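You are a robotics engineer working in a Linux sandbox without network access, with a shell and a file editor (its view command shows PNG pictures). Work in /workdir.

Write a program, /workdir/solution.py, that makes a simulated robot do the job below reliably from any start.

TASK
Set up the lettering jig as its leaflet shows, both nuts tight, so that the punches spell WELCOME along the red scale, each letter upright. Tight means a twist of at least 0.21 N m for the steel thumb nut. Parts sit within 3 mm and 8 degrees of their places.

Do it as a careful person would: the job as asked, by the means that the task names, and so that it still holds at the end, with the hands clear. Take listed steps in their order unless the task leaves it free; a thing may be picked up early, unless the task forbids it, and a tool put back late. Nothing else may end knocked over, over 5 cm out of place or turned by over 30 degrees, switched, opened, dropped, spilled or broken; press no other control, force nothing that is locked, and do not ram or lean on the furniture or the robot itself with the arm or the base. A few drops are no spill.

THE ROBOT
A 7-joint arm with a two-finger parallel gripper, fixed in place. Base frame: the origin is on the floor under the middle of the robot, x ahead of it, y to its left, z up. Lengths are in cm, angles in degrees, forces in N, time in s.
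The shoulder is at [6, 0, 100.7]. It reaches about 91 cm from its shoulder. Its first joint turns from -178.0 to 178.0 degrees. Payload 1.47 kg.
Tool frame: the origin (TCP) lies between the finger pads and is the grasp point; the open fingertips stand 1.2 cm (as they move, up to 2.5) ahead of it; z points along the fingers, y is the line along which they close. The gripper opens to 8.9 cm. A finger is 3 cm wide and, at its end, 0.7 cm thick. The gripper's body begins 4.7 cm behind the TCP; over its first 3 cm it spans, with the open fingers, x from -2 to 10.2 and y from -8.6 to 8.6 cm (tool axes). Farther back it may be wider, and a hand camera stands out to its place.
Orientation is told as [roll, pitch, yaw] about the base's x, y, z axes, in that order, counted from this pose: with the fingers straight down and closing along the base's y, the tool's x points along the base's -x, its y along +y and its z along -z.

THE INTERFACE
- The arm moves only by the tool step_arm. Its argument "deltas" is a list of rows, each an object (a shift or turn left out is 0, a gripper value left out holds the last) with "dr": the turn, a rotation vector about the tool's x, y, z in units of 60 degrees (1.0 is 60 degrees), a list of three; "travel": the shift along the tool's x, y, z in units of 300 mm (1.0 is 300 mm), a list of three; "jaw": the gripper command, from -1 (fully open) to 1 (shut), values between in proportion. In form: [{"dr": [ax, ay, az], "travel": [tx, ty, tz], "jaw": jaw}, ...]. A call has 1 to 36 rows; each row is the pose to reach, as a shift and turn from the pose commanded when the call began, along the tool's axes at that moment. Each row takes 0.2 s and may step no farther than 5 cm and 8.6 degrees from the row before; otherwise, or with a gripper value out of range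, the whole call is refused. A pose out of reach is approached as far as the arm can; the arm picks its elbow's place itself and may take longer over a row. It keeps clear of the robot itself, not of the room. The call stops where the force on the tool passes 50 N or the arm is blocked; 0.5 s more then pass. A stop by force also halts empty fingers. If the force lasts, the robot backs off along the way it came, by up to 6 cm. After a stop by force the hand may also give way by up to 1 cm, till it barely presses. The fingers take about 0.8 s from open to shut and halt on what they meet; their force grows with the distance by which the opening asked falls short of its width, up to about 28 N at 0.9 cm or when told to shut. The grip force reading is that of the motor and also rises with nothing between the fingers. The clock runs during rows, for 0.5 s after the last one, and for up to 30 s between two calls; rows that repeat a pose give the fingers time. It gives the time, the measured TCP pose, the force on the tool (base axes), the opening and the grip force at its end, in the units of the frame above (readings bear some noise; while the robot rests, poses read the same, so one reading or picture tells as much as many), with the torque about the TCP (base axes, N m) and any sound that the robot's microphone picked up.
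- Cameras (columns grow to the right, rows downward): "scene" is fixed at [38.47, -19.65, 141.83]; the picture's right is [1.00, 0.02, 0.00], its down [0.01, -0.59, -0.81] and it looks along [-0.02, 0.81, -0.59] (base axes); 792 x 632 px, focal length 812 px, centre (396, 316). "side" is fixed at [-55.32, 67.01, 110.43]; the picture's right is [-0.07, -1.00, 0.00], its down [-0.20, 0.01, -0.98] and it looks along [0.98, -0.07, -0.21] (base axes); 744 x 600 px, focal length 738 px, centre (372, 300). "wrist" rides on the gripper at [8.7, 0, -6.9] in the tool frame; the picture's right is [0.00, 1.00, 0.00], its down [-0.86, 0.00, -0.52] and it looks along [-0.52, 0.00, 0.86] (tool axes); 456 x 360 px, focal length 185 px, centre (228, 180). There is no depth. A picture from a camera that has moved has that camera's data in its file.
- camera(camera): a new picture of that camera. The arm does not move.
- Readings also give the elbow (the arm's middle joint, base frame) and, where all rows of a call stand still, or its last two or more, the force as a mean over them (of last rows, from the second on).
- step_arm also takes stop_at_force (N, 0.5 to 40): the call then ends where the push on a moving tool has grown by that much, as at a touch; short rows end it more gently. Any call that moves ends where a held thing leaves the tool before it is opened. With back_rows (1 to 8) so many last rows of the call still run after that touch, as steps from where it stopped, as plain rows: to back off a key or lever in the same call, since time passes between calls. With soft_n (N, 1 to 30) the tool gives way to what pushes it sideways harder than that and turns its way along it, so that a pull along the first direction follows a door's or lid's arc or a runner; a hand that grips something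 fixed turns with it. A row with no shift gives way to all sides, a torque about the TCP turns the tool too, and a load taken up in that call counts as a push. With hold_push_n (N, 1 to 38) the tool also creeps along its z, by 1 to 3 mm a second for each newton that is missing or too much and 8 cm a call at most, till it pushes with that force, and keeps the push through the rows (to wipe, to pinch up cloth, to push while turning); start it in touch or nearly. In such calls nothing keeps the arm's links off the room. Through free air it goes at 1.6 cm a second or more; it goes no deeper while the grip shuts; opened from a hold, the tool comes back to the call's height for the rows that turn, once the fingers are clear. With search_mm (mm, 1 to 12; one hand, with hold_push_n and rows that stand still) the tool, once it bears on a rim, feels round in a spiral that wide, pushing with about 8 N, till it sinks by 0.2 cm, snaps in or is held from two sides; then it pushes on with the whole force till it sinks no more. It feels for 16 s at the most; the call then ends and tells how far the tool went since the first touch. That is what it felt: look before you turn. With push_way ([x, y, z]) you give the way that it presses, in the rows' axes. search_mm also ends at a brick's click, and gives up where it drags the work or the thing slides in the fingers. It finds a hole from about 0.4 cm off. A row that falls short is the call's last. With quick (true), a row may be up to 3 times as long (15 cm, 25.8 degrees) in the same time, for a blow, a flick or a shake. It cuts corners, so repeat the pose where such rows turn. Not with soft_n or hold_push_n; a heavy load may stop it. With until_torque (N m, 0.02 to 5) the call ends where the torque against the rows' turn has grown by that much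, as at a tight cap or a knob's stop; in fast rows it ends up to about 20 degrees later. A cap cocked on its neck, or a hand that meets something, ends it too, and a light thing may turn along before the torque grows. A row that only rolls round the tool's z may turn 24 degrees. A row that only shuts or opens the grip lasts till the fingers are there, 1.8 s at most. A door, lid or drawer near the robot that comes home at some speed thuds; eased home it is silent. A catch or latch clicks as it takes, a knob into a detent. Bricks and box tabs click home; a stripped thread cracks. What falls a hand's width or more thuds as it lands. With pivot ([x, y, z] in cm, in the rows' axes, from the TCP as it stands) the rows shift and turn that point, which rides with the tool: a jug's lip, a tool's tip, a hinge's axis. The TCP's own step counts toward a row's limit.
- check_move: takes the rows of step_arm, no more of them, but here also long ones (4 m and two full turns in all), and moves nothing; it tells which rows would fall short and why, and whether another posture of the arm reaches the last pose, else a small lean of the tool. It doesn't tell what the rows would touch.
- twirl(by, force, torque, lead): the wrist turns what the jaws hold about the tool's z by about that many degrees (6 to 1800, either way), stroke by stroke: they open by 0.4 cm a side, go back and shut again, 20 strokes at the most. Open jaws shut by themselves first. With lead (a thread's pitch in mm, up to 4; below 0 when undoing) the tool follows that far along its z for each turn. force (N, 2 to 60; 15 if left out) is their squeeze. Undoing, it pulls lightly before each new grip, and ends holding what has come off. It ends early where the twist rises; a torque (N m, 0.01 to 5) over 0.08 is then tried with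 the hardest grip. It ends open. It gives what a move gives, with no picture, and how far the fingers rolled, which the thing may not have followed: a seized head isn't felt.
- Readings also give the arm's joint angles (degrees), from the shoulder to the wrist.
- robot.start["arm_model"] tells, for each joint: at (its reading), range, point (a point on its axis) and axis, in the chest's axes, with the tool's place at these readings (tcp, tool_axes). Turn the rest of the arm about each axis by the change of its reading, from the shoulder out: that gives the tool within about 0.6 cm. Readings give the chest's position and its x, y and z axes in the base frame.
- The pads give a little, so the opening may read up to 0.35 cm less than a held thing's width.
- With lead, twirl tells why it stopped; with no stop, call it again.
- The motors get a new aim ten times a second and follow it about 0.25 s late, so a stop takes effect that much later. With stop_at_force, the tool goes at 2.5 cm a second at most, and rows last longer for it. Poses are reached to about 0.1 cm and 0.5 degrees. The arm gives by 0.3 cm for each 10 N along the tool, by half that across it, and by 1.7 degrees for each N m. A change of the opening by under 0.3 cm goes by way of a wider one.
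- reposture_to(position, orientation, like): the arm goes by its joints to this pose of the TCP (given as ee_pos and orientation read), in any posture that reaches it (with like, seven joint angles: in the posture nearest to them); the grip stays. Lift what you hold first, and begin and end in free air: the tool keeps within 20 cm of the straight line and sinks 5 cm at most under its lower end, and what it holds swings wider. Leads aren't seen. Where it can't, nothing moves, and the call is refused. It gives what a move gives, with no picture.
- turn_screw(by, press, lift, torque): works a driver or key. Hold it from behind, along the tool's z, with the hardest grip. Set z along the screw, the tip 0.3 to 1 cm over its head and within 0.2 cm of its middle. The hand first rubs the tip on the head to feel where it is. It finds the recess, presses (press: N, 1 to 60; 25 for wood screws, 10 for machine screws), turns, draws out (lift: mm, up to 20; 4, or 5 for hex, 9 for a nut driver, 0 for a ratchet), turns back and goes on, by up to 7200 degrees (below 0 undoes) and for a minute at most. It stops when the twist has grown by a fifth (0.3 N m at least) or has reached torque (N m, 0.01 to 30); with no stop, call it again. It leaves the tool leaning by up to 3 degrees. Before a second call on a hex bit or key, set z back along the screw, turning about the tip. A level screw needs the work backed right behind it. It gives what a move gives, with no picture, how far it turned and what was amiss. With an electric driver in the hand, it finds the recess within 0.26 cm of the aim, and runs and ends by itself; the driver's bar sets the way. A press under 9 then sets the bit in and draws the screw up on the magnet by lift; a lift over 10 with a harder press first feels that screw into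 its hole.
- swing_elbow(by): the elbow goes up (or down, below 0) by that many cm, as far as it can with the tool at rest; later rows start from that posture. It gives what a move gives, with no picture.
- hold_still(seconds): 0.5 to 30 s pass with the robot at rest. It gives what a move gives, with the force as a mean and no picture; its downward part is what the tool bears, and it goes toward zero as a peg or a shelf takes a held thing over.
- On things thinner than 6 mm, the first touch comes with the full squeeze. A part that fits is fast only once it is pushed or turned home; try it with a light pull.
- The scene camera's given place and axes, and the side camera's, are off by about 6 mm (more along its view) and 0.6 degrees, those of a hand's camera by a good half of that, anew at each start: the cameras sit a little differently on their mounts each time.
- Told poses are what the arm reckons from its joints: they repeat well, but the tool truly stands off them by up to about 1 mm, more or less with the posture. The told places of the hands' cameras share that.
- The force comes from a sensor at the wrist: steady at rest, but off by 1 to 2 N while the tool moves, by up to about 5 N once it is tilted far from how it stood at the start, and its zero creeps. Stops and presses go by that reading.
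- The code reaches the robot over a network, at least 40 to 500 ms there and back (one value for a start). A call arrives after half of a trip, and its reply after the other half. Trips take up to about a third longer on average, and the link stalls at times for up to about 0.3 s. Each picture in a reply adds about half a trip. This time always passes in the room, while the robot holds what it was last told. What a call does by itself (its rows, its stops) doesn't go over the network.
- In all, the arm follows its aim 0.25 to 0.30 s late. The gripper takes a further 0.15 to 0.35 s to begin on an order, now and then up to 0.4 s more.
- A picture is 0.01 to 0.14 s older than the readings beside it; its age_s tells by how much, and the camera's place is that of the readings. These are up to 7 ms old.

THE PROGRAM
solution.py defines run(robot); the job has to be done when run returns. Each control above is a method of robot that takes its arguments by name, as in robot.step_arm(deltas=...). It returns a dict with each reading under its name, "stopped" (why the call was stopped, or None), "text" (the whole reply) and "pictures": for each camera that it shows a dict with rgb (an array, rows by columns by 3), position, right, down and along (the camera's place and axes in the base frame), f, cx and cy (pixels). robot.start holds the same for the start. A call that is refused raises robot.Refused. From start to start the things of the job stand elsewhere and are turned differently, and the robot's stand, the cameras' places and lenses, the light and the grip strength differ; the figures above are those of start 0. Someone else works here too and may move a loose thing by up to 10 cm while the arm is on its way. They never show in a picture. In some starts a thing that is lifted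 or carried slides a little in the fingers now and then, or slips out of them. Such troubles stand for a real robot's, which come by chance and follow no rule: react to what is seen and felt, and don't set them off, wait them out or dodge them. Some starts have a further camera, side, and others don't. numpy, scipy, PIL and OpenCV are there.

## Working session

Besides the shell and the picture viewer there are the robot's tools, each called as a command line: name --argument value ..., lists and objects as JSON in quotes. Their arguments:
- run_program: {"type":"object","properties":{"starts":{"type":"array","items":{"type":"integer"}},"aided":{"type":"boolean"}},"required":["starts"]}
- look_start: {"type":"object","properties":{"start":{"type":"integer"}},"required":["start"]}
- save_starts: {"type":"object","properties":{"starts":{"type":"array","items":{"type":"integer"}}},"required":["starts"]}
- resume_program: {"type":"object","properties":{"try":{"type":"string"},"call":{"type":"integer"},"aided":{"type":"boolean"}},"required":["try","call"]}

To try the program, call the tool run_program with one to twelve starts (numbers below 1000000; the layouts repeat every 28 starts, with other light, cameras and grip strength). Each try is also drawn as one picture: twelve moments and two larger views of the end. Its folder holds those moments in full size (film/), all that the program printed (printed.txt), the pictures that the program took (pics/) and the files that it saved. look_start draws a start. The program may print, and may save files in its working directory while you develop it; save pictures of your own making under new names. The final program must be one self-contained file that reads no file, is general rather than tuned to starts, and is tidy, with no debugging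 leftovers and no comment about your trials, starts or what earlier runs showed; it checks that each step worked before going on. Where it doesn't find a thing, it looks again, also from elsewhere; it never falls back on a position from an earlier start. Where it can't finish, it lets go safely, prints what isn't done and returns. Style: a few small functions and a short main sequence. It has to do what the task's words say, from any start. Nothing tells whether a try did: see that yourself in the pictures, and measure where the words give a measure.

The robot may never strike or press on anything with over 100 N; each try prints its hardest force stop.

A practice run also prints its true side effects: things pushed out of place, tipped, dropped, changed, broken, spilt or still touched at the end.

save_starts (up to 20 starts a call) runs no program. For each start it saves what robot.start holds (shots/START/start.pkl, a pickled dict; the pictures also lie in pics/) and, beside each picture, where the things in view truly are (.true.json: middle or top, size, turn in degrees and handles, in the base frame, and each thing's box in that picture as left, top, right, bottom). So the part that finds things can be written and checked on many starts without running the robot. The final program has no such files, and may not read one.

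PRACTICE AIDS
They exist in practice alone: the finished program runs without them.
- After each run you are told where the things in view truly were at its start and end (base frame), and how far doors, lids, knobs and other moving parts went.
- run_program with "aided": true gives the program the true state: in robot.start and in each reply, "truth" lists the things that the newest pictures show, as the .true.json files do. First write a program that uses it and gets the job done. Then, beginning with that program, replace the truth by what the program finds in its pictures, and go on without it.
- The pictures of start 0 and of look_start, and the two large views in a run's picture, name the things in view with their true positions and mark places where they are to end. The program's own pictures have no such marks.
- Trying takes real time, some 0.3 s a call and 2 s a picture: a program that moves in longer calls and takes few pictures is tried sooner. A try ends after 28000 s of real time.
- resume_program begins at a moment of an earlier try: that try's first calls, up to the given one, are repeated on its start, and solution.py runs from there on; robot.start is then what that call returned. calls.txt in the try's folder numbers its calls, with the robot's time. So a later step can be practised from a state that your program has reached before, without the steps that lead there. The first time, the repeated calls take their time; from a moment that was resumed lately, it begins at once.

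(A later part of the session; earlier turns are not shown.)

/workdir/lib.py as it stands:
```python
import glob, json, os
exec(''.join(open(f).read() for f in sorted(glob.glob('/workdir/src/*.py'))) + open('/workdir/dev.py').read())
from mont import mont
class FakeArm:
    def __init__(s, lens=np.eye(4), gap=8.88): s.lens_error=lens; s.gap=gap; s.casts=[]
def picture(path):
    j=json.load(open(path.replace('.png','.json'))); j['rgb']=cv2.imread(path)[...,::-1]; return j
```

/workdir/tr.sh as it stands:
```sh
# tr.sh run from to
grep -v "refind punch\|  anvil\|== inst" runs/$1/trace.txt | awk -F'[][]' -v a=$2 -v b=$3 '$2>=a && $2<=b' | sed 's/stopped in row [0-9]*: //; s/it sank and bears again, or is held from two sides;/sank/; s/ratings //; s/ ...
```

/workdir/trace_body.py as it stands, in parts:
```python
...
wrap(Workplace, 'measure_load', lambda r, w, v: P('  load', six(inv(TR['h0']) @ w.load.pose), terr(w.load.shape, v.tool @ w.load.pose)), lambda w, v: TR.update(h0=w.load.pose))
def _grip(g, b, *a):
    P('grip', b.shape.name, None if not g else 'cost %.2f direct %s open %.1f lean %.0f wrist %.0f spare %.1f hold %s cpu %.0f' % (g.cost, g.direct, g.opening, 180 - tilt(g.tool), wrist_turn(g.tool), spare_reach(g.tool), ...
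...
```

run_program --starts '[206,202,207,210,211,212,213,214,215,216]' --aided true

```text
start 206: the program ran to its end; ended at 2056 s after 612 calls; force stops 0; side effects: none; picture: runs/039_start206/film.png
truly, at the start (base frame, cm): blank door plate middle [39.9, 37.1, 75.9], turned -45.0 degrees; blue guide bar middle [47.8, 36.4, 76.6], turned -44.0 degrees; black spacer middle [52.7, 24.1, 75.5], turned -59.0 degrees; black spacer middle [60.9, 42.2, 74.7], turned -74.0 degrees; green letter punch middle [45.8, 50.4, 78.4], turned -45.0 degrees; red letter punch middle [48.9, 47.3, 78.4], turned -45.0 degrees; red letter punch middle [52.0, 44.1, 78.4], turned -45.0 degrees; yellow letter punch middle [55.1, 41.0, 78.4], turned -45.0 degrees; purple letter punch middle [58.3, 37.9, 78.4], turned -45.0 degrees; orange letter punch middle [64.5, 31.7, 78.4], turned -45.0 degrees; blue letter punch middle [67.6, 28.6, 78.4], turned -45.0 degrees; steel thumb nut middle [48.1, 53.0, 74.8], turned 125.0 degrees; steel thumb nut middle [44.7, 24.7, 74.6], turned 47.0 degrees; pink letter punch middle [61.4, 34.8, 78.4], turned -45.0 degrees; punch board middle [50.2, 36.1, 75.5], turned -45.0 degrees
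truly, at the end (base frame, cm): blank door plate middle [27.2, 62.7, 75.9], turned -35.0 degrees; blue guide bar middle [27.1, 62.7, 78.3], turned 145.0 degrees; black spacer middle [19.5, 68.1, 76.8], turned 17.0 degrees; black spacer middle [34.9, 57.2, 76.8], turned -41.0 degrees; green letter punch middle [27.1, 62.7, 79.7], turned -35.0 degrees; red letter punch middle [23.8, 65.1, 79.7], turned -35.0 degrees; red letter punch middle [32.0, 59.3, 79.7], turned -35.0 degrees; yellow letter punch middle [25.5, 63.9, 79.7], turned -35.0 degrees; purple letter punch middle [30.4, 60.4, 79.7], turned -36.0 degrees; orange letter punch middle [28.8, 61.5, 79.7], turned -36.0 degrees; blue letter punch middle [22.2, 66.2, 79.7], turned -35.0 degrees; steel thumb nut middle [19.5, 68.1, 79.7], turned 129.0 degrees; steel thumb nut middle [34.8, 57.2, 79.7], turned 114.0 degrees; jig anvil middle [27.1, 62.6, 77.3], turned -35.0 degrees; white letter punch middle [42.7, 53.5, 78.4], turned -45.0 degrees; jig leaflet middle [41.7, 78.5, 87.9], turned -45.0 degrees
[60] Trouble: dropped.
[119] Trouble: dropped.
[227] Trouble: dropped.
[324] Trouble: dropped.
[612] The jig is set up.

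start 202: the program ran to its end; ended at 2618 s after 825 calls; force stops 0; side effects: none; picture: runs/039_start202/film.png
truly, at the start (base frame, cm): blank door plate middle [37.6, 43.3, 75.9], turned -45.0 degrees; blue guide bar middle [42.3, 48.0, 76.6], turned -45.0 degrees; black spacer middle [45.1, 30.8, 75.1], turned -55.0 degrees; black spacer middle [61.2, 29.4, 75.5], turned -45.0 degrees; green letter punch middle [43.5, 56.6, 78.4], turned -45.0 degrees; red letter punch middle [46.7, 53.5, 78.4], turned -45.0 degrees; red letter punch middle [49.8, 50.4, 78.4], turned -45.0 degrees; yellow letter punch middle [52.9, 47.3, 78.4], turned -45.0 degrees; purple letter punch middle [56.0, 44.2, 78.4], turned -45.0 degrees; orange letter punch middle [62.3, 38.0, 78.4], turned -45.0 degrees; blue letter punch middle [65.4, 34.9, 78.4], turned -45.0 degrees; steel thumb nut middle [51.3, 36.6, 75.4], turned 15.0 degrees; steel thumb nut middle [47.5, 23.7, 74.6], turned -162.0 degrees; pink letter punch middle [59.2, 41.1, 78.4], turned -45.0 degrees; punch board middle [48.0, 42.3, 75.5], turned -45.0 degrees; white letter punch middle [40.4, 59.7, 78.4], turned -45.0 degrees
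truly, at the end (base frame, cm): blank door plate middle [22.2, 65.4, 75.9], turned -28.0 degrees; blue guide bar middle [17.5, 67.8, 78.3], turned 149.0 degrees; black spacer middle [30.5, 61.0, 76.8], turned -157.0 degrees; black spacer middle [14.0, 69.8, 76.8], turned 7.0 degrees; green letter punch middle [43.5, 56.6, 78.4], turned -45.0 degrees; red letter punch middle [19.3, 66.7, 79.7], turned -31.0 degrees; red letter punch middle [18.2, 67.4, 83.5], turned -31.0 degrees; yellow letter punch middle [52.9, 47.3, 78.4], turned -45.0 degrees; purple letter punch middle [56.0, 44.2, 78.4], turned -45.0 degrees; orange letter punch middle [62.3, 38.0, 78.4], turned -45.0 degrees; blue letter punch middle [17.4, 67.8, 79.7], turned -31.0 degrees; steel thumb nut middle [14.0, 69.8, 79.7], turned 28.0 degrees; steel thumb nut middle [30.6, 61.0, 79.7], turned -126.0 degrees; jig anvil middle [22.3, 65.4, 77.3], turned -28.0 degrees; white letter punch middle [40.4, 59.7, 78.4], turned -45.0 degrees; jig leaflet middle [38.1, 82.0, 87.9], turned -45.0 degrees
[71] Trouble: dropped.
[156] Trouble: dropped.
[217] Trouble: dropped.
[255] Trouble: the fingers met something on their way down.
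[292] Trouble: the fingers met something on their way down.
[329] Trouble: the fingers met something on their way down.
[366] Trouble: the fingers met something on their way down.
[403] Trouble: the fingers met something on their way down.
[482] Trouble: the anvil is not where it was.
CRASH (body), work.failures, slack=0.45)
  File "solution.py", line 1464, in g
    if before: before(*a, **k)
               ~~~~~~^^^^^^^^^
TypeError: <lambda>() got an unexpected keyword argument 'slack'

start 207: the program ran to its end; ended at 1523 s after 465 calls; force stops 0; side effects: none; picture: runs/039_start207/film.png
truly, at the start (base frame, cm): blank door plate middle [32.8, 37.1, 75.9], turned -45.0 degrees; blue guide bar middle [37.5, 41.7, 76.6], turned -45.0 degrees; black spacer middle [49.6, 20.9, 75.5], turned -56.0 degrees; black spacer middle [49.0, 34.3, 75.5], turned 121.0 degrees; green letter punch middle [38.7, 50.3, 78.4], turned -45.0 degrees; red letter punch middle [41.9, 47.2, 78.4], turned -45.0 degrees; red letter punch middle [45.0, 44.1, 78.4], turned -45.0 degrees; yellow letter punch middle [48.1, 41.0, 78.4], turned -45.0 degrees; purple letter punch middle [51.2, 37.9, 78.4], turned -45.0 degrees; orange letter punch middle [57.4, 31.7, 78.4], turned -45.0 degrees; blue letter punch middle [60.5, 28.6, 78.4], turned -45.0 degrees; steel thumb nut middle [48.4, 46.5, 74.6], turned 8.0 degrees; steel thumb nut middle [41.8, 20.3, 74.6], turned -169.0 degrees; pink letter punch middle [54.3, 34.8, 78.4], turned -45.0 degrees; punch board middle [43.1, 36.1, 75.5], turned -45.0 degrees; white letter punch middle [35.6, 53.5, 78.4], turned -45.0 degrees
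truly, at the end (base frame, cm): blank door plate middle [20.5, 63.3, 75.9], turned -40.0 degrees; blue guide bar middle [20.4, 63.4, 78.3], turned -40.0 degrees; black spacer middle [13.2, 69.4, 76.8], turned 2.0 degrees; black spacer middle [27.6, 57.3, 76.8], turned 125.0 degrees; green letter punch middle [20.4, 63.4, 79.7], turned -40.0 degrees; red letter punch middle [17.4, 66.0, 79.7], turned -40.0 degrees; red letter punch middle [25.0, 59.5, 79.7], turned -40.0 degrees; yellow letter punch middle [18.9, 64.7, 79.7], turned -40.0 degrees; purple letter punch middle [23.4, 60.8, 79.7], turned -40.0 degrees; orange letter punch middle [21.9, 62.1, 79.7], turned -41.0 degrees; blue letter punch middle [15.9, 67.3, 79.7], turned -40.0 degrees; steel thumb nut middle [13.2, 69.4, 79.7], turned -51.0 degrees; steel thumb nut middle [27.6, 57.3, 79.7], turned 115.0 degrees; jig anvil middle [20.4, 63.4, 77.3], turned -40.0 degrees; white letter punch middle [35.6, 53.5, 78.4], turned -45.0 degrees; jig leaflet middle [34.6, 78.5, 87.9], turned -45.0 degrees
[60] Trouble: the part slipped out of the fingers.
[168] Trouble: dropped.
[465] The jig is set up.

start 210: the program ran to its end; ended at 1647 s after 521 calls; force stops 0; side effects: none; picture: runs/039_start210/film.png
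truly, at the start (base frame, cm): blank door plate middle [36.3, 26.5, 75.9], turned -45.0 degrees; blue guide bar middle [38.9, 32.4, 76.6], turned 126.0 degrees; black spacer middle [48.0, 41.4, 75.1], turned -148.0 degrees; black spacer middle [50.1, 5.3, 74.7], turned 172.0 degrees; green letter punch middle [42.3, 39.8, 78.4], turned -45.0 degrees; red letter punch middle [45.4, 36.6, 78.4], turned -45.0 degrees; red letter punch middle [48.5, 33.5, 78.4], turned -45.0 degrees; yellow letter punch middle [51.6, 30.4, 78.4], turned -45.0 degrees; purple letter punch middle [54.7, 27.3, 78.4], turned -45.0 degrees; orange letter punch middle [60.9, 21.1, 78.4], turned -45.0 degrees; blue letter punch middle [64.1, 18.0, 78.4], turned -45.0 degrees; steel thumb nut middle [45.6, 9.8, 74.6], turned -109.0 degrees; steel thumb nut middle [48.0, 15.1, 75.4], turned 22.0 degrees; pink letter punch middle [57.8, 24.2, 78.4], turned -45.0 degrees; punch board middle [46.7, 25.5, 75.5], turned -45.0 degrees
truly, at the end (base frame, cm): blank door plate middle [24.7, 53.6, 75.9], turned 134.0 degrees; blue guide bar middle [24.7, 53.6, 78.3], turned 134.0 degrees; black spacer middle [31.2, 46.9, 76.8], turned -113.0 degrees; black spacer middle [18.1, 60.4, 76.8], turned -148.0 degrees; green letter punch middle [24.7, 53.6, 79.7], turned -46.0 degrees; red letter punch middle [21.9, 56.5, 79.7], turned -46.0 degrees; red letter punch middle [28.9, 49.3, 79.7], turned -46.0 degrees; yellow letter punch middle [23.3, 55.0, 79.7], turned -46.0 degrees; purple letter punch middle [27.5, 50.8, 79.7], turned -46.0 degrees; orange letter punch middle [26.1, 52.2, 79.7], turned -46.0 degrees; blue letter punch middle [20.5, 57.9, 79.7], turned -46.0 degrees; steel thumb nut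 middle [18.1, 60.4, 79.7], turned -84.0 degrees; steel thumb nut middle [31.2, 46.9, 79.7], turned 59.0 degrees; jig anvil middle [24.7, 53.6, 77.3], turned -46.0 degrees; white letter punch middle [39.2, 42.9, 78.4], turned -45.0 degrees; jig leaflet middle [38.1, 67.9, 87.9], turned -45.0 degrees
[139] Trouble: the part slipped out of the fingers.
[176] Trouble: dropped.
[304] Trouble: the part slipped out of the fingers.
[329] Trouble: no punch W is to be seen.
[521] The jig is set up.

start 211: the program ran to its end; ended at 1601 s after 489 calls; force stops 0; side effects: none; picture: runs/039_start211/film.png
truly, at the start (base frame, cm): blank door plate middle [36.3, 33.5, 75.9], turned -45.0 degrees; blue guide bar middle [46.9, 37.1, 76.1], turned -45.0 degrees; black spacer middle [49.3, 27.6, 75.5], turned 149.0 degrees; black spacer middle [59.5, 35.9, 74.7], turned 60.0 degrees; green letter punch middle [42.3, 46.8, 78.4], turned -45.0 degrees; red letter punch middle [45.4, 43.7, 78.4], turned -45.0 degrees; red letter punch middle [48.5, 40.6, 78.4], turned -45.0 degrees; yellow letter punch middle [51.6, 37.5, 78.4], turned -45.0 degrees; purple letter punch middle [54.7, 34.4, 78.4], turned -45.0 degrees; orange letter punch middle [61.0, 28.1, 78.4], turned -45.0 degrees; blue letter punch middle [64.1, 25.0, 78.4], turned -45.0 degrees; steel thumb nut middle [51.8, 42.9, 74.6], turned -114.0 degrees; steel thumb nut middle [48.3, 13.4, 74.6], turned -41.0 degrees; punch board middle [46.7, 32.5, 75.5], turned -45.0 degrees; pink letter punch middle [57.8, 31.3, 78.4], turned -45.0 degrees; white letter punch middle [39.2, 49.9, 78.4], turned -45.0 degrees
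truly, at the end (base frame, cm): blank door plate middle [24.6, 60.7, 75.9], turned -46.0 degrees; blue guide bar middle [24.6, 60.7, 78.3], turned 135.0 degrees; black spacer middle [18.1, 67.4, 76.8], turned -174.0 degrees; black spacer middle [31.2, 54.0, 76.8], turned 81.0 degrees; green letter punch middle [24.6, 60.7, 79.7], turned -46.0 degrees; red letter punch middle [21.8, 63.5, 79.7], turned -46.0 degrees; red letter punch middle [28.8, 56.4, 79.7], turned -46.0 degrees; yellow letter punch middle [23.2, 62.2, 79.7], turned -46.0 degrees; purple letter punch middle [27.4, 57.8, 79.7], turned -46.0 degrees; orange letter punch middle [26.0, 59.3, 79.7], turned -46.0 degrees; blue letter punch middle [20.4, 65.0, 79.7], turned -46.0 degrees; steel thumb nut middle [18.1, 67.4, 79.7], turned -111.0 degrees; steel thumb nut middle [31.2, 54.0, 79.7], turned -50.0 degrees; jig anvil middle [24.7, 60.7, 77.3], turned -46.0 degrees; white letter punch middle [39.2, 49.9, 78.4], turned -45.0 degrees; jig leaflet middle [38.2, 74.9, 87.9], turned -45.0 degrees
[49] Trouble: dropped.
[329] Trouble: dropped.
[489] The jig is set up.

start 212: the program ran to its end; ended at 1110 s after 338 calls; force stops 0; side effects: none; picture: runs/039_start212/film.png
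truly, at the start (base frame, cm): blank door plate middle [43.4, 33.5, 75.9], turned -45.0 degrees; blue guide bar middle [48.1, 38.2, 76.6], turned -45.0 degrees; black spacer middle [66.1, 36.7, 74.7], turned 0.0 degrees; black spacer middle [63.7, 20.5, 75.5], turned 150.0 degrees; green letter punch middle [49.3, 46.8, 78.4], turned -45.0 degrees; red letter punch middle [52.4, 43.7, 78.4], turned -45.0 degrees; red letter punch middle [55.6, 40.6, 78.4], turned -45.0 degrees; yellow letter punch middle [58.7, 37.5, 78.4], turned -45.0 degrees; purple letter punch middle [61.8, 34.4, 78.4], turned -45.0 degrees; orange letter punch middle [68.0, 28.2, 78.4], turned -45.0 degrees; blue letter punch middle [71.1, 25.1, 78.4], turned -45.0 degrees; steel thumb nut middle [59.1, 44.7, 75.1], turned -141.0 degrees; steel thumb nut middle [60.0, 27.5, 75.4], turned -96.0 degrees; white letter punch middle [46.2, 49.9, 78.4], turned -45.0 degrees; punch board middle [53.7, 32.5, 75.5], turned -45.0 degrees; pink letter punch middle [64.9, 31.3, 78.4], turned -45.0 degrees
truly, at the end (base frame, cm): blank door plate middle [31.7, 60.9, 75.9], turned 135.0 degrees; blue guide bar middle [31.9, 60.8, 78.3], turned 135.0 degrees; black spacer middle [38.4, 54.2, 76.8], turned -96.0 degrees; black spacer middle [25.2, 67.5, 76.8], turned -68.0 degrees; green letter punch middle [49.3, 46.8, 78.4], turned -45.0 degrees; red letter punch middle [52.5, 43.7, 78.4], turned -45.0 degrees; red letter punch middle [55.6, 40.6, 78.4], turned -45.0 degrees; yellow letter punch middle [58.7, 37.5, 78.4], turned -45.0 degrees; purple letter punch middle [61.8, 34.4, 78.4], turned -45.0 degrees; orange letter punch middle [68.0, 28.2, 78.4], turned -45.0 degrees; blue letter punch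 middle [71.1, 25.1, 78.4], turned -45.0 degrees; steel thumb nut middle [59.1, 44.7, 75.1], turned -141.0 degrees; steel thumb nut middle [41.1, 52.3, 75.4], turned 156.0 degrees; white letter punch middle [46.4, 50.1, 78.4], turned -45.0 degrees; jig anvil middle [31.8, 60.8, 77.3], turned -45.0 degrees; jig leaflet middle [45.2, 75.0, 87.9], turned -45.0 degrees
[49] Trouble: dropped.
[86] Trouble: the part slipped out of the fingers.
[145] Trouble: the part slipped out of the fingers.
[182] Trouble: dropped.
[307] Trouble: dropped.
CRASH (body), work.failures, slack=0.45)
  File "solution.py", line 1464, in g
    if before: before(*a, **k)
               ~~~~~~^^^^^^^^^
TypeError: <lambda>() got an unexpected keyword argument 'slack'

start 213: the program ran to its end; ended at 1721 s after 490 calls; force stops 0; side effects: none; picture: runs/039_start213/film.png
truly, at the start (base frame, cm): blank door plate middle [39.9, 30.0, 75.9], turned -45.0 degrees; blue guide bar middle [44.5, 34.6, 76.6], turned -45.0 degrees; black spacer middle [33.1, 30.5, 74.7], turned -130.0 degrees; black spacer middle [56.1, 12.0, 75.5], turned -69.0 degrees; green letter punch middle [45.8, 43.3, 78.4], turned -45.0 degrees; red letter punch middle [48.9, 40.2, 78.4], turned -45.0 degrees; red letter punch middle [52.0, 37.1, 78.4], turned -45.0 degrees; yellow letter punch middle [55.2, 33.9, 78.4], turned -45.0 degrees; purple letter punch middle [58.3, 30.8, 78.4], turned -45.0 degrees; orange letter punch middle [64.5, 24.6, 78.4], turned -45.0 degrees; blue letter punch middle [67.6, 21.5, 78.4], turned -45.0 degrees; steel thumb nut middle [55.8, 40.1, 74.7], turned -173.0 degrees; steel thumb nut middle [49.4, 18.8, 75.4], turned 96.0 degrees; punch board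 middle [50.2, 29.0, 75.5], turned -45.0 degrees; pink letter punch middle [61.4, 27.7, 78.4], turned -45.0 degrees
truly, at the end (base frame, cm): blank door plate middle [28.3, 57.2, 75.9], turned 135.0 degrees; blue guide bar middle [28.3, 57.3, 78.3], turned 135.0 degrees; black spacer middle [21.6, 63.9, 76.8], turned -104.0 degrees; black spacer middle [34.8, 50.6, 76.8], turned 69.0 degrees; green letter punch middle [28.2, 57.3, 79.7], turned -45.0 degrees; red letter punch middle [25.4, 60.1, 79.7], turned -45.0 degrees; red letter punch middle [32.5, 53.0, 79.7], turned -45.0 degrees; yellow letter punch middle [26.8, 58.7, 79.7], turned -45.0 degrees; purple letter punch middle [31.1, 54.5, 79.7], turned -45.0 degrees; orange letter punch middle [29.6, 55.8, 79.7], turned -45.0 degrees; blue letter punch middle [24.0, 61.5, 79.7], turned -45.0 degrees; steel thumb nut middle [21.6, 63.9, 79.7], turned 173.0 degrees; steel thumb nut middle [34.9, 50.6, 79.7], turned 96.0 degrees; jig anvil middle [28.2, 57.2, 77.3], turned -45.0 degrees; white letter punch middle [42.7, 46.4, 78.4], turned -45.0 degrees; jig leaflet middle [41.7, 71.4, 87.9], turned -45.0 degrees
[71] Trouble: dropped.
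[108] Trouble: dropped.
[145] Trouble: dropped.
[490] The jig is set up.

start 214: the program ran to its end; ended at 1703 s after 485 calls; force stops 0; side effects: none; picture: runs/039_start214/film.png
truly, at the start (base frame, cm): blank door plate middle [43.5, 42.1, 75.9], turned -46.0 degrees; blue guide bar middle [48.3, 46.7, 76.6], turned -46.0 degrees; black spacer middle [55.4, 20.4, 74.7], turned 74.0 degrees; black spacer middle [66.9, 27.8, 75.5], turned -46.0 degrees; green letter punch middle [49.7, 55.3, 78.4], turned -46.0 degrees; red letter punch middle [52.7, 52.1, 78.4], turned -46.0 degrees; red letter punch middle [55.8, 49.0, 78.4], turned -46.0 degrees; yellow letter punch middle [58.9, 45.8, 78.4], turned -46.0 degrees; purple letter punch middle [61.9, 42.7, 78.4], turned -46.0 degrees; orange letter punch middle [68.0, 36.4, 78.4], turned -46.0 degrees; blue letter punch middle [71.1, 33.2, 78.4], turned -46.0 degrees; steel thumb nut middle [59.6, 36.3, 75.4], turned 18.0 degrees; steel thumb nut middle [63.1, 25.4, 75.4], turned -69.0 degrees; jig anvil middle [31.8, 67.9, 77.3], turned -45.0 degrees; white letter punch middle [46.6, 58.5, 78.4], turned -46.0 degrees
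truly, at the end (base frame, cm): blank door plate middle [30.9, 66.6, 75.9], turned -37.0 degrees; blue guide bar middle [30.8, 66.5, 78.3], turned -37.0 degrees; black spacer middle [38.4, 61.0, 76.8], turned 102.0 degrees; black spacer middle [23.3, 72.2, 76.8], turned 3.0 degrees; green letter punch middle [30.8, 66.5, 79.7], turned -37.0 degrees; red letter punch middle [27.6, 68.9, 79.7], turned -37.0 degrees; red letter punch middle [35.5, 62.9, 79.7], turned -37.0 degrees; yellow letter punch middle [29.2, 67.7, 79.7], turned -37.0 degrees; purple letter punch middle [34.0, 64.1, 79.7], turned -37.0 degrees; orange letter punch middle [32.4, 65.3, 79.7], turned -37.0 degrees; blue letter punch middle [26.0, 70.1, 79.7], turned -37.0 degrees; steel thumb nut middle [23.3, 72.2, 79.7], turned -48.0 degrees; steel thumb nut middle [38.4, 60.9, 79.7], turned -66.0 degrees; jig anvil middle [30.8, 66.6, 77.3], turned -37.0 degrees; white letter punch middle [46.6, 58.5, 78.4], turned -46.0 degrees; jig leaflet middle [45.2, 82.0, 87.9], turned -45.0 degrees
[71] Trouble: dropped.
[202] Trouble: dropped.
[485] The jig is set up.

start 215: the program ran to its end; ended at 1700 s after 500 calls; force stops 0; side effects: none; picture: runs/039_start215/film.png
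truly, at the start (base frame, cm): blank door plate middle [39.9, 44.1, 75.9], turned -45.0 degrees; blue guide bar middle [49.0, 42.1, 76.5], turned 138.0 degrees; black spacer middle [51.1, 58.8, 74.7], turned -99.0 degrees; black spacer middle [42.4, 32.0, 74.7], turned -128.0 degrees; green letter punch middle [45.8, 57.4, 78.4], turned -45.0 degrees; red letter punch middle [48.9, 54.3, 78.4], turned -45.0 degrees; red letter punch middle [52.0, 51.2, 78.4], turned -45.0 degrees; yellow letter punch middle [55.1, 48.1, 78.4], turned -45.0 degrees; purple letter punch middle [58.2, 45.0, 78.4], turned -45.0 degrees; orange letter punch middle [64.5, 38.8, 78.4], turned -45.0 degrees; blue letter punch middle [67.6, 35.7, 78.4], turned -45.0 degrees; steel thumb nut middle [32.9, 43.4, 74.6], turned -29.0 degrees; steel thumb nut middle [38.5, 37.4, 74.6], turned 37.0 degrees; pink letter punch middle [61.4, 41.9, 78.4], turned -45.0 degrees; punch board middle [50.2, 43.2, 75.5], turned -45.0 degrees
truly, at the end (base frame, cm): blank door plate middle [28.0, 70.9, 75.9], turned -39.0 degrees; blue guide bar middle [28.0, 70.9, 78.3], turned -40.0 degrees; black spacer middle [20.7, 76.8, 76.8], turned -67.0 degrees; black spacer middle [35.2, 64.9, 76.8], turned -92.0 degrees; green letter punch middle [28.0, 70.9, 79.7], turned -40.0 degrees; red letter punch middle [25.0, 73.4, 79.7], turned -40.0 degrees; red letter punch middle [32.6, 67.0, 79.7], turned -40.0 degrees; yellow letter punch middle [26.5, 72.1, 79.7], turned -40.0 degrees; purple letter punch middle [31.1, 68.3, 79.7], turned -40.0 degrees; orange letter punch middle [29.6, 69.6, 79.7], turned -40.0 degrees; blue letter punch middle [23.4, 74.7, 79.7], turned -40.0 degrees; steel thumb nut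 middle [35.2, 64.9, 79.7], turned -55.0 degrees; steel thumb nut middle [20.7, 76.9, 79.7], turned 18.0 degrees; jig anvil middle [27.9, 70.9, 77.3], turned -40.0 degrees; white letter punch middle [42.7, 60.5, 78.4], turned -45.0 degrees; jig leaflet middle [41.7, 85.6, 87.9], turned -45.0 degrees
[95] Trouble: dropped.
[337] Trouble: the part slipped out of the fingers.
[500] The jig is set up.

start 216: the program ran to its end; ended at 2101 s after 639 calls; force stops 0; side effects: none; picture: runs/039_start216/film.png
truly, at the start (base frame, cm): blank door plate middle [33.3, 38.7, 75.9], turned -42.0 degrees; blue guide bar middle [37.7, 43.6, 76.6], turned -42.0 degrees; black spacer middle [47.4, 34.0, 75.5], turned 31.0 degrees; black spacer middle [33.1, 28.9, 74.7], turned -129.0 degrees; green letter punch middle [38.5, 52.3, 78.4], turned -42.0 degrees; red letter punch middle [41.8, 49.3, 78.4], turned -42.0 degrees; red letter punch middle [45.1, 46.4, 78.4], turned -42.0 degrees; yellow letter punch middle [48.3, 43.4, 78.4], turned -42.0 degrees; purple letter punch middle [51.6, 40.5, 78.4], turned -42.0 degrees; orange letter punch middle [58.1, 34.6, 78.4], turned -42.0 degrees; blue letter punch middle [61.4, 31.6, 78.4], turned -42.0 degrees; steel thumb nut middle [25.3, 36.9, 74.6], turned 165.0 degrees; steel thumb nut middle [51.0, 19.6, 75.4], turned -156.0 degrees; jig anvil middle [21.2, 64.4, 77.3], turned -45.0 degrees; white letter punch middle [35.3, 55.2, 78.4], turned -42.0 degrees
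truly, at the end (base frame, cm): blank door plate middle [20.6, 63.5, 75.9], turned -40.0 degrees; blue guide bar middle [20.6, 63.5, 78.3], turned -40.0 degrees; black spacer middle [27.8, 57.4, 76.8], turned 159.0 degrees; black spacer middle [13.4, 69.6, 76.8], turned -76.0 degrees; green letter punch middle [20.5, 63.5, 79.7], turned -40.0 degrees; red letter punch middle [17.5, 66.1, 79.7], turned -40.0 degrees; red letter punch middle [25.1, 59.6, 79.7], turned -40.0 degrees; yellow letter punch middle [19.1, 64.8, 79.7], turned -40.0 degrees; purple letter punch middle [23.6, 61.0, 79.7], turned -40.0 degrees; orange letter punch middle [22.0, 62.2, 79.7], turned -40.0 degrees; blue letter punch middle [16.0, 67.3, 79.7], turned -40.0 degrees; steel thumb nut middle [27.8, 57.4, 79.7], turned -46.0 degrees; steel thumb nut middle [13.4, 69.5, 79.7], turned -61.0 degrees; jig anvil middle [20.6, 63.5, 77.3], turned -40.0 degrees; white letter punch middle [35.3, 55.2, 78.4], turned -42.0 degrees; jig leaflet middle [34.6, 78.5, 87.9], turned -45.0 degrees
[84] Trouble: dropped.
[145] Trouble: dropped.
[170] Trouble: no spacer is to be seen.
[254] Trouble: dropped.
[315] Trouble: dropped.
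[387] Trouble: dropped.
[639] The jig is set up.
```

```bash
cd /workdir && sed -i 's/^def _grip(g, b, \*a):/def _grip(g, b, *a, **k):/; s/wrap(None, .best_grip., _grip, lambda \*a: /wrap(None, "best_grip", _grip, lambda *a, **k: /' body.py && grep -n "best_grip\|def _grip" body.py && sh tr.sh 039_start202 60 620 170
```

```text
37:def _grip(g, b, *a, **k):
39:wrap(None, "best_grip", _grip, lambda *a, **k: TR.update(t=time.process_time()))
[65] inspect door plate True [-8.1 -6.6 1.6] 0.72 0.72 1 err[0.15 -0.03 0.03] tilt 0/0 
[65] grip door plate cost 0.20 direct True open 5.0 lean 0 wrist 82 spare 18.7 hold [0 0 2.22]
[69] closed gap 3.6 off [0.02 0.04 0.03] F [-0.2 0. 0.4] hover [0.79]
[71] DROP door plate [-17.2 -4.7 4.9]
[71] >>> Trouble: dropped.
[96] refind anvil 0.72 [1.16 -3.25 0 0. 0. 15.92] [np.float64(70.0), np.float64(65.4)] 
[96] stock -CEELM-OW [('ate', -13.5, -5.4, 1.7, 4), ('bar', -8.0, 0.0, 2.2, 0), ('cer', 18.5, 0.2, 1.1, 2), ('cer', 6.1, -10.3, 0.8, 34), ('nut', 6.4, -1.8, 1.1, 0), ('nu
[102] inspect door plate True [-13.5 -5.4 1.6] 0.77 0.77 1 err[0.09 -0.05 0.1 ] tilt 5/5 
[102] grip door plate cost 1.09 direct True open 4.2 lean 5 wrist 80 spare 17.1 hold [0 0 2.22]
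[106] closed gap 3.6 off [-0.02 -0.03 -0.02] F [0.5 0.4 -0.2] hover [0.85]
[109] load [-0.03 -0.02 -0.06 0 -0.19 -0.02] err[0.1 -0.06 -0.04] tilt 0/1
[112] search [-0.24 0.06 -4.65] z 82.87 
[113] lower True drop 0.03 [-0.18 0.06 -0.03] [0.15 0.1 -0.08] F [0.4 0.1 0.4]
[120] inspect door plate True [-33.4 -1.5 1.6] 0.81 0.81 1 err[0.12 -0.03 0.05] tilt 0/0 in anvil [-0.15 -0.08 1.05 0 0 -179.39]
[126] inspect spacer True [18.5 0.2 1. ] 0.85 0.85 1 err[0.13 -0.01 -0.14] tilt 2/0 
[126] grip spacer cost 0.04 direct True open 3.6 lean 2 wrist 1 spare 8.9 hold [0. 0. 2.08]
[130] closed gap 2.08 off [0. -0.07 -0.02] F [0.2 0.2 0.1] hover [0.84]
[133] load [-0.13 0.01 0. -0.01 -0.47 0 ] err[0.02 -0.16 -0.22] tilt 0/2
[136] search [-0.19 -0.27 -4.59] z 83.30 sank 
[137] lower True drop 0.00 [-0.14 -0.2 -0.18] [-0.16 -0.14 0.15] F [0.5 0.2 0.3]
[144] inspect spacer True [-42.3 -4.1 2.4] 0.76 0.76 1 err[0.08 -0.06 0 ] tilt 0/0 in anvil [-9.44 -0.05 1.9 0. 0. -46.14]
[150] inspect spacer True [6.1 -10.3 0.7] 0.82 0.82 1 err[0.08 -0.1 -0.07] tilt 35/33 
[150] grip spacer cost 1.01 direct True open 3.6 lean 13 wrist 5 spare 28.1 hold [-0.17 0 2.11]
[154] closed gap 2.16 off [0.01 0.03 0.01] F [0.2 -0.5 1.5] hover [0.88]
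[156] DROP spacer [-7.8 -5.3 4.9]
[156] >>> Trouble: dropped.
[181] refind anvil 0.69 [1.22 -3.28 0 0. 0. 16.51] [np.float64(69.8), np.float64(65.5)] 
[181] stock -CEELM-OW [('bar', -8.0, 0.0, 2.2, 0), ('nut', 6.4, -1.8, 1.1, 4), ('cer', -3.9, -6.0, 1.2, 2), ('nut', 12.8, -13.6, 0.4, 3)]
[187] inspect spacer True [-3.9 -6. 1.1] 0.72 0.72 1 err[0.14 -0.05 -0.02] tilt 0/0 
[187] grip spacer cost 0.31 direct True open 3.6 lean 0 wrist 89 spare 18.6 hold [-0.8 0. 2.08]
[191] closed gap 2.2 off [0.05 -0.02 0.02] F [0.1 0.2 -0.2] hover [0.83]
[194] load [-0.03 0 -0.08 0.01 -0.25 0. ] err[0.04 -0.11 -0.12] tilt 0/0
[197] search [-0.09 -0.17 -2.56] z 81.39 sank 
[198] lower True drop 0.00 [-0.04 -0.1 -0.1 ] [-0.19 0.05 0.23] F [0.5 2.1 0.2]
[205] inspect spacer True [-24.2 1.1 2.4] 0.67 0.67 1 err[0.15 -0.07 0 ] tilt 0/0 in anvil [9.46 -0.34 1.9 0. 0. -65.59]
[211] inspect guide bar True [-8. 0 2.2] 0.75 0.75 1 err[0.11 -0.07 -0.02] tilt 0/0 
[211] grip guide bar cost 0.97 direct True open 3.8 lean 0 wrist 82 spare 12.2 hold [0. 0. 2.]
[215] closed gap 3.2 off [0.03 0 -0.04] F [0. 0.7 -0.3] hover [0.86]
[217] DROP guide bar [-28.8 -1.1 8.4]
[217] >>> Trouble: dropped.
[242] refind anvil 0.35 [-4.45 -5. 0 0. 0. 16.5 ] [np.float64(72.1), np.float64(66.3)] 
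[242] stock -CEELM-OW [('bar', -23.0, -1.5, 2.3, 8), ('nut', 6.4, -1.8, 1.1, 1), ('nut', 12.8, -13.6, 0.4, 3)]
[248] inspect guide bar True [-23. -1.5 2.3] 0.83 0.83 1 err[0.08 -0.04 -0.08] tilt 4/7 in anvil [15.89 -3.04 1.82 4.38 -0.36 -1.15]
[248] grip guide bar cost 0.39 direct True open 4.6 lean 4 wrist 84 spare 11.8 hold [0. 0. 2.]
[251] REPOSE [-70.0, 17.3, 141.3, 122.0, -14.7, 54.2, 10.9] None
[255] >>> Trouble: the fingers met something on their way down.
[279] refind anvil 0.41 [-4.55 -4.99 0 0. 0. 16.49] [np.float64(72.2), np.float64(66.3)] 
[279] stock -CEELM-OW [('bar', -23.0, -1.5, 2.5, 9), ('nut', 6.4, -1.8, 1.2, 3), ('nut', 12.7, -13.6, 0.4, 2)]
[285] inspect guide bar True [-23. -1.5 2.4] 0.85 0.85 1 err[0.1 -0.01 -0.01] tilt 5/7 in anvil [16.03 -2.85 1.89 4.7 -0.32 -0.55]
[285] grip guide bar cost 1.41 direct True open 4.6 lean 5 wrist 84 spare 11.9 hold [0 0 2.]
[288] REPOSE [19.3, -18.4, 42.1, 122.4, 17.1, 54.2, -13.1] None
[292] >>> Trouble: the fingers met something on their way down.
[316] refind anvil 0.35 [-4.7 -5.03 0 0. 0. 16.54] [np.float64(72.3), np.float64(66.4)] 
[316] stock -CEELM-OW [('bar', -23.0, -1.4, 2.4, 9), ('nut', 6.3, -1.8, 1.2, 5), ('nut', 12.7, -13.6, 0.4, 3)]
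[322] inspect guide bar True [-23. -1.5 2.4] 0.82 0.82 1 err[0.08 -0.02 -0.06] tilt 6/7 
[322] grip guide bar cost 1.98 direct True open 4.6 lean 6 wrist 81 spare 12.3 hold [-3. 0. 2.]
[325] REPOSE [-69.6, 17.1, 142.4, 122.4, -12.8, 53.4, 9.0] None
[329] >>> Trouble: the fingers met something on their way down.
[353] refind anvil 0.35 [-5.16 -5.19 0 0. 0. 16.47] [np.float64(72.5), np.float64(66.4)] 
[353] stock -CEELM-OW [('bar', -23.0, -1.4, 2.4, 11), ('nut', 6.4, -1.8, 1.1, 2), ('nut', 12.8, -13.6, 0.4, 6)]
[359] inspect guide bar True [-23. -1.5 2.3] 0.82 0.82 1 err[0.08 -0.02 -0.08] tilt 7/7 
[359] grip guide bar cost 2.71 direct True open 4.6 lean 7 wrist 85 spare 13.0 hold [0.8 0. 2. ]
[362] REPOSE [-72.7, 17.4, 143.4, 122.9, -15.1, 53.3, 11.8] None
[366] >>> Trouble: the fingers met something on their way down.
[390] refind anvil 0.42 [-5.14 -5.16 0 0. 0. 16.49] [np.float64(72.5), np.float64(66.4)] 
[390] stock -CEELM-OW [('bar', -23.0, -1.4, 2.5, 7), ('nut', 6.3, -1.8, 1.2, 1), ('nut', 12.7, -13.5, 0.5, 0)]
[396] inspect guide bar True [-23. -1.5 2.4] 0.83 0.83 1 err[0.1 0. -0.05] tilt 7/7 in anvil [16.05 -2.79 1.86 7.11 -0.42 -0.38]
[396] grip guide bar cost 3.02 direct True open 4.6 lean 7 wrist 82 spare 12.6 hold [-3. 0. 2.]
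[399] REPOSE [-62.1, 19.2, 135.8, 122.3, -16.1, 54.0, 11.2] None
[403] >>> Trouble: the fingers met something on their way down.
[427] refind anvil 0.33 [-4.45 -4.94 0 0. 0. 16.61] [np.float64(72.2), np.float64(66.3)] 
[427] stock -CEELM-OW [('bar', -23.0, -1.4, 2.5, 11), ('nut', 6.4, -1.8, 1.2, 3), ('nut', 12.8, -13.6, 0.4, 2)]
[433] inspect guide bar True [-23. -1.5 2.4] 0.83 0.83 1 err[0.09 -0.02 -0.02] tilt 5/7 in anvil [15.99 -2.84 1.88 5.12 -0.28 -0.51]
[433] grip guide bar cost 2.94 direct True open 4.6 lean 5 wrist -91 spare 12.5 hold [-5. 0 2.]
[437] closed gap 3.2 off [-0.03 0.02 -0.01] F [0.1 -0.1 0.1] hover [0.79]
[440] load [0. 0 -0.03 0. -0.22 0. ] err[0.06 -0.03 -0.01] tilt 0/2
[443] search [-0.16 0.27 -3.21] z 83.54 sank 
[444] lower True drop 0.00 [-0.22 0.39 0.02] [0.03 -0.12 0.22] F [0.2 0. -1.6]
[451] inspect guide bar True [-39.5 -3.3 3.6] 0.82 0.82 1 err[0.09 0.02 -0.05] tilt 5/6 in anvil [-0.34 -0.09 3.05 7.95 0.28 178.47]
[451] grip guide bar cost 0.23 direct True open 4.6 lean 5 wrist 70 spare 4.2 hold [0. 0. 2.]
[455] closed gap 3.2 off [0. 0.03 -0.01] F [0. -0.4 0.1] hover [0.85]
[458] load [0.06 0.01 0.02 -0.01 -0.15 -0.05] err[0.07 -0.05 -0.03] tilt 0/1
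[461] search [-0.31 0.26 -3.48] z 83.46 sank 
[462] lower True drop 0.00 [-0.42 0.29 -0.28] [-0.06 0.05 -0.19] F [0.2 0. -1.3]
[469] inspect guide bar True [-39.5 -3.2 3.9] 0.65 0.65 1 err[0.27 -0.1 0.3 ] tilt 0/6 in anvil [-0.3 0.01 3.4 0. 0. 179.32]
[475] inspect thumb nut True [6.4 -1.8 1. ] 0.77 0.77 1 err[0.2 -0.11 -0.02] tilt 0/0 
[475] grip thumb nut cost 0.68 direct True open 4.1 lean 8 wrist -7 spare 17.7 hold [0.05 0. 2.17]
[479] closed gap 2.64 off [0.01 0.01 -0.03] F [0.3 -0.1 0.5] hover [0.82]
[482] load [-0.03 0.01 0.06 -0.01 -0.02 0 ] err[0.12 -0.01 -0.06] tilt 0/0
[482] >>> Trouble: the anvil is not where it was.
[485] load [-0.04 0.02 -0.03 -0.01 -0.12 0 ] err[0.04 -0.07 -0.1 ] tilt 0/1
[489] set aside [-38. -11. 0.2]
[513] refind anvil 0.64 [0.03 -3.46 0 0. 0. 16.78] [np.float64(70.4), np.float64(65.8)] 
[513] stock -CEELM-OW [('nut', -38.0, -10.9, 0.3, 2), ('nut', 12.8, -13.6, 0.4, 4)]
[519] inspect thumb nut True [-37.9 -10.9 0.2] 0.7 0.7 1 err[0.19 -0.04 0 ] tilt 0/0 in anvil [-5.95 -7.78 -0.3 0 0 16.3 ]
[519] grip thumb nut cost 0.35 direct True open 4.1 lean 0 wrist -5 spare 10.6 hold [0 0. 2.17]
[523] closed gap 2.8 off [-0.06 0.01 -0.01] F [0.2 0.6 0.5] hover [0.66]
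[526] load [-0.06 0.02 -0.04 -0.02 -0.15 0 ] err[0.11 -0.09 -0.12] tilt 0/1
[529] search [-0.09 -0.09 -0.85] z 83.44 sank 
[530] lower True drop 0.00 [-0.04 -0.03 -0.12] [-0.32 -0.05 0 ] F [0.2 0.5 0.9]
[537] inspect thumb nut True [-43.6 -4.5 6. ] 0.68 0.68 1 err[0.13 0.08 -0.09] tilt 6/0 in anvil [-9.49 0.07 5.52 0.76 5.72 -46.57]
[543] inspect thumb nut True [12.8 -13.6 0.2] 0.69 0.69 1 err[0.1 -0.05 0 ] tilt 0/0 
[543] grip thumb nut cost 0.35 direct True open 4.1 lean 0 wrist -4 spare 24.6 hold [0. 0. 2.17]
[547] closed gap 2.84 off [0. 0.04 -0.02] F [0. 0.1 0.2] hover [0.71]
[550] load [-0.12 0.03 0.03 -0.01 -0.32 0 ] err[0.11 -0.05 -0.07] tilt 1/1
[552] lower True drop 0.00 [-0.04 0.05 -0.07] [0.29 -0.08 0.18] F [0.3 0.4 0.5]
[559] inspect thumb nut True [-25.5 0.9 6. ] 0.77 0.77 1 err[0.1 -0.05 -0.1 ] tilt 1/0 in anvil [9.45 -0.24 5.5 0.65 1.11 -60.5 ]
[567] nut height 5.61
[570] twirl None [14.05, 69.79, 82.54] [0.01, 0.0, 0.0]
[571] twirl None [14.05, 69.83, 82.35] [0.03, 0.01, 0.0]
[572] twirl None [14.0, 69.78, 82.11] [0.05, 0.13, 0.0]
[573] twirl the twist at the wrist rose to the torque asked for [14.05, 69.82, 82.11] [-0.01, 0.02, 0.0]
[575] nut height 4.88
[583] nut height 5.64
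[586] twirl None [30.62, 60.93, 82.7] [0.04, 0.0, 0.0]
[587] twirl None [30.59, 60.91, 82.47] [-0.02, 0.03, -0.01]
[588] twirl the twist at the wrist rose to the torque asked for [30.6, 60.9, 82.29] [-0.02, 0.05, -0.01]
[590] nut height 4.86
[598] nut height 4.87
[601] twirl the twist at the wrist rose to the torque asked for [14.04, 69.74, 82.06] [0.02, 0.05, 0.0]
[603] nut height 4.85
[609] inspect punch W True [17.5 7. 3.9] 0.72 0.72 1 err[0.07 0.03 -0.11] tilt 0/0 [0.79 0.41 0.35 0.41] 
[609] grip punch W cost 0.21 direct True open 2.6 lean 0 wrist 13 spare 3.8 hold [0.8 0. 4.82]
[613] closed gap 1.2 off [-0.03 -0.04 0.03] F [0.9 0.2 0.4] hover [0.72]
[616] load [0.02 -0.11 -0.05 0 -0.07 -0.02] err[0.09 -0.04 -0.18] tilt 0/0
[619] search [-0.05 -0.09 -0.02] z 87.35 
[620] wiggle [-0.18 0.02 0.01] z 87.33 
```

View /workdir/runs/039_start202/film.png

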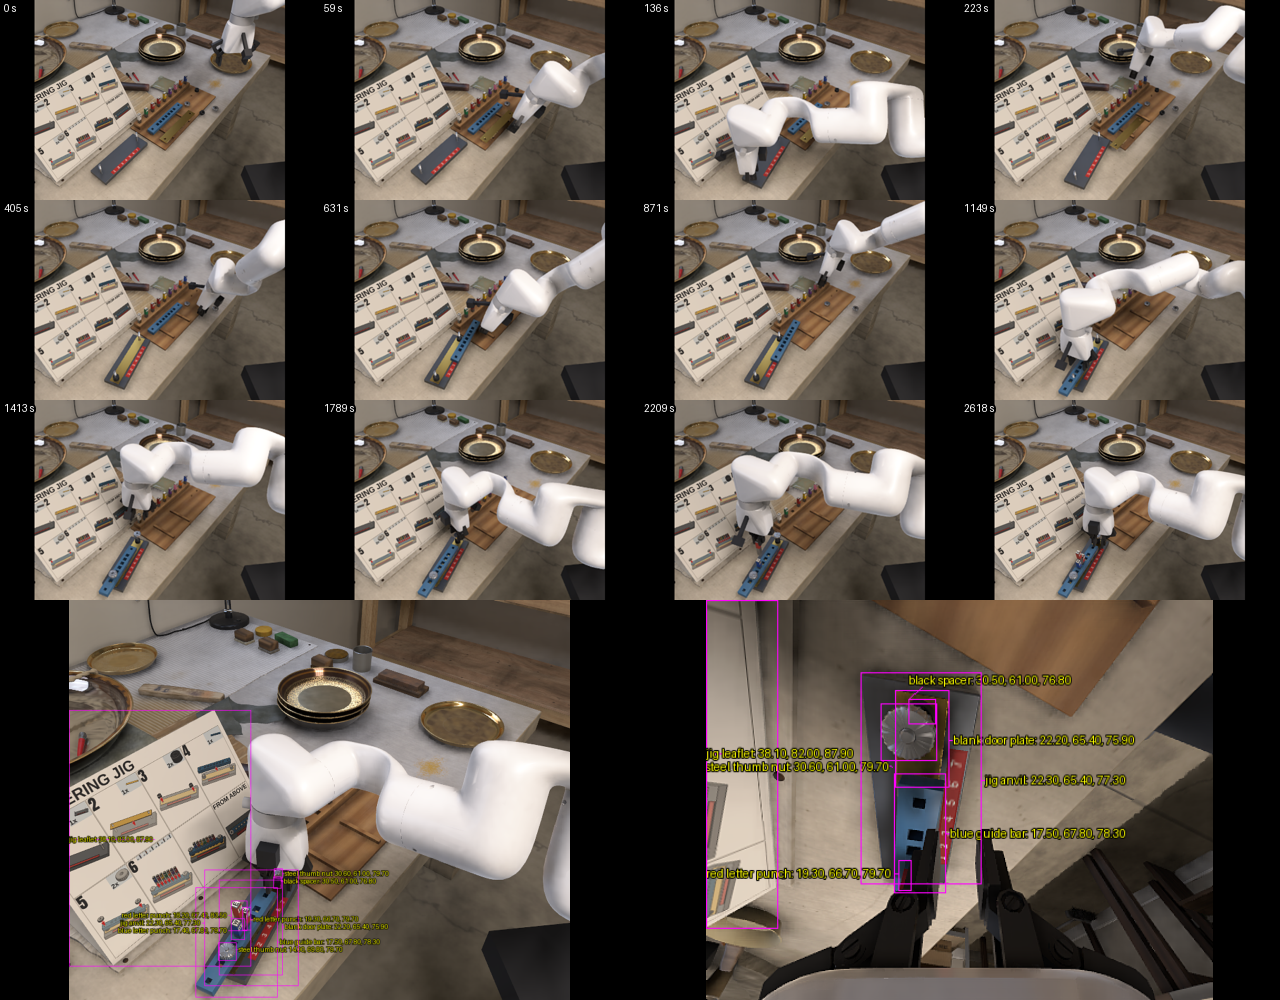

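```bash
cd /workdir && cat lg.py ed.py; sh tr.sh 039_start212 295 400 170; grep -h "refind anvil" runs/03[89]_*/trace.txt | awk '{print $4}' | sort -n | uniq -c | tr '\n' ' '
```

```text
from lib import *
class Lazy(dict):
    def __getitem__(s,n):
        p,g,T=dict.__getitem__(s,n); s.arm.gap=g; v=View(p,s.arm); v.gap=g; v.truth=T; return v
def load_run(name):
    import gc; gc.collect()
    V,L,home,B=pickle.load(open(f'/workdir/runs/{name}/log.pkl','rb'))
    if V is None:
        V=[]; f=open(f'/workdir/runs/{name}/views.pkl','rb')
        while f.peek(1): V.append(pickle.load(f))
    D=Lazy({n:(p,g,T) for n,p,g,T in V}); D.arm=FakeArm(L)
    for n in sorted(D)[:14]: D[n]
    return D,home,B
def crop(view,point,bodies=(),half=45,sc=4,others=()):
    im=draw(view,bodies,others=others,sc=sc); c=((view.pixels(np.array(point))+.5)*sc).astype(int); h=half*sc
    im=cv2.copyMakeBorder(im,h,h,h,h,cv2.BORDER_CONSTANT); c=np.clip(c,0,np.array(im.shape[1::-1])-2*h)
    return im[c[1]:c[1]+2*h,c[0]:c[0]+2*h]
def near(view,key,p): return min((t for t in view.truth if key in t['name']),key=lambda t:norm(np.subtract(t['centre'],p)))
def sheet(ims,name,cols=4):
    ims=list(ims)+[ims[0]*0]*(-len(ims)%cols)
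    cv2.imwrite(name,np.vstack([np.hstack(ims[i:i+cols]) for i in range(0,len(ims),cols)]))
def world(name,upto=27,k=9):
    D,home,B=load_run(name); w=Workplace.__new__(Workplace); w.arm=D.arm; w.furniture,w.loose,w.mounted,w.failures=[],[],[],[]; w.load=None
    w.anvil,w.board,w.home=Body(ANVIL,home),Body(BOARD,B),home; w.furnish(); w.loose=w.rack()
    return w,D,[D[n] for n in [n for n in sorted(D) if n<=upto][-k:]]
def sub(f,a,b):
    f='/workdir/src/'+[x for x in __import__('os').listdir('/workdir/src') if x.startswith(str(f))][0] if isinstance(f,int) else f
    s=open(f).read(); assert s.count(a)==1,(f,a,s.count(a)); open(f,'w').write(s.replace(a,b))
def cut(f,a,b,new):
    f='/workdir/src/'+[x for x in __import__('os').listdir('/workdir/src') if x.startswith(str(f))][0]
    s=open(f).read(); i=s.index(a); j=s.index(b,i) if b else len(s); open(f,'w').write(s[:i]+new+s[j:])
[295] inspect thumb nut False [11.6 12.7 1.2] 0.0 0.93 1762 err[3.24 9.52 0.24] tilt 57/0 
[301] inspect thumb nut True [16. 3.8 1. ] 0.83 0.83 1 err[0 0.09 0.04] tilt 0/0 
[301] grip thumb nut cost 0.55 direct True open 4.1 lean 0 wrist 25 spare 7.0 hold [0.8 0 2.17]
[305] closed gap 2.83 off [0.01 0.03 -0.02] F [-1.4 0.7 0.2] hover [0.93]
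[307] DROP thumb nut [-25.4 4.4 9.3]
[307] >>> Trouble: dropped.
[332] refind anvil 0.62 [-0.1 0.07 0. 0 0. 0.1 ] [np.float64(70.3), np.float64(63.3)] 
[332] stock -CEELM-OW [('nut', -23.3, 5.3, 0.9, 90), ('nut', 14.9, 14.5, 0.6, 65)]
[338] inspect thumb nut True [-23.2 5.1 1.3] 0.47 0.55 881 err[-0.22 0.28 0.34] tilt 88/128 in anvil [12.36 0.52 0.84 88.83 41.12 77.16]
[338] grip thumb nut None
[338] grip thumb nut None
[338] grip thumb nut None
[338] Traceback (most recent call last):
[338] real 1708 pictures 141 MB 274
      1 0.33       3 0.35       1 0.41       2 0.42       1 0.47       1 0.49       1 0.52       3 0.53       2 0.54       2 0.56       2 0.57       3 0.58       6 0.59       1 0.60       3 0.61       5 0.62       5 0.63       2 0.64       6 0.65       3 0.67       1 0.68       5 0.69       4 0.70       4 0.71       4 0.72       7 0.73       5 0.74       7 0.75       5 0.76       1 0.77       3 0.78       1 0.79       4 0.80       1 0.81       3 0.82       2 0.83       2 0.84 
```

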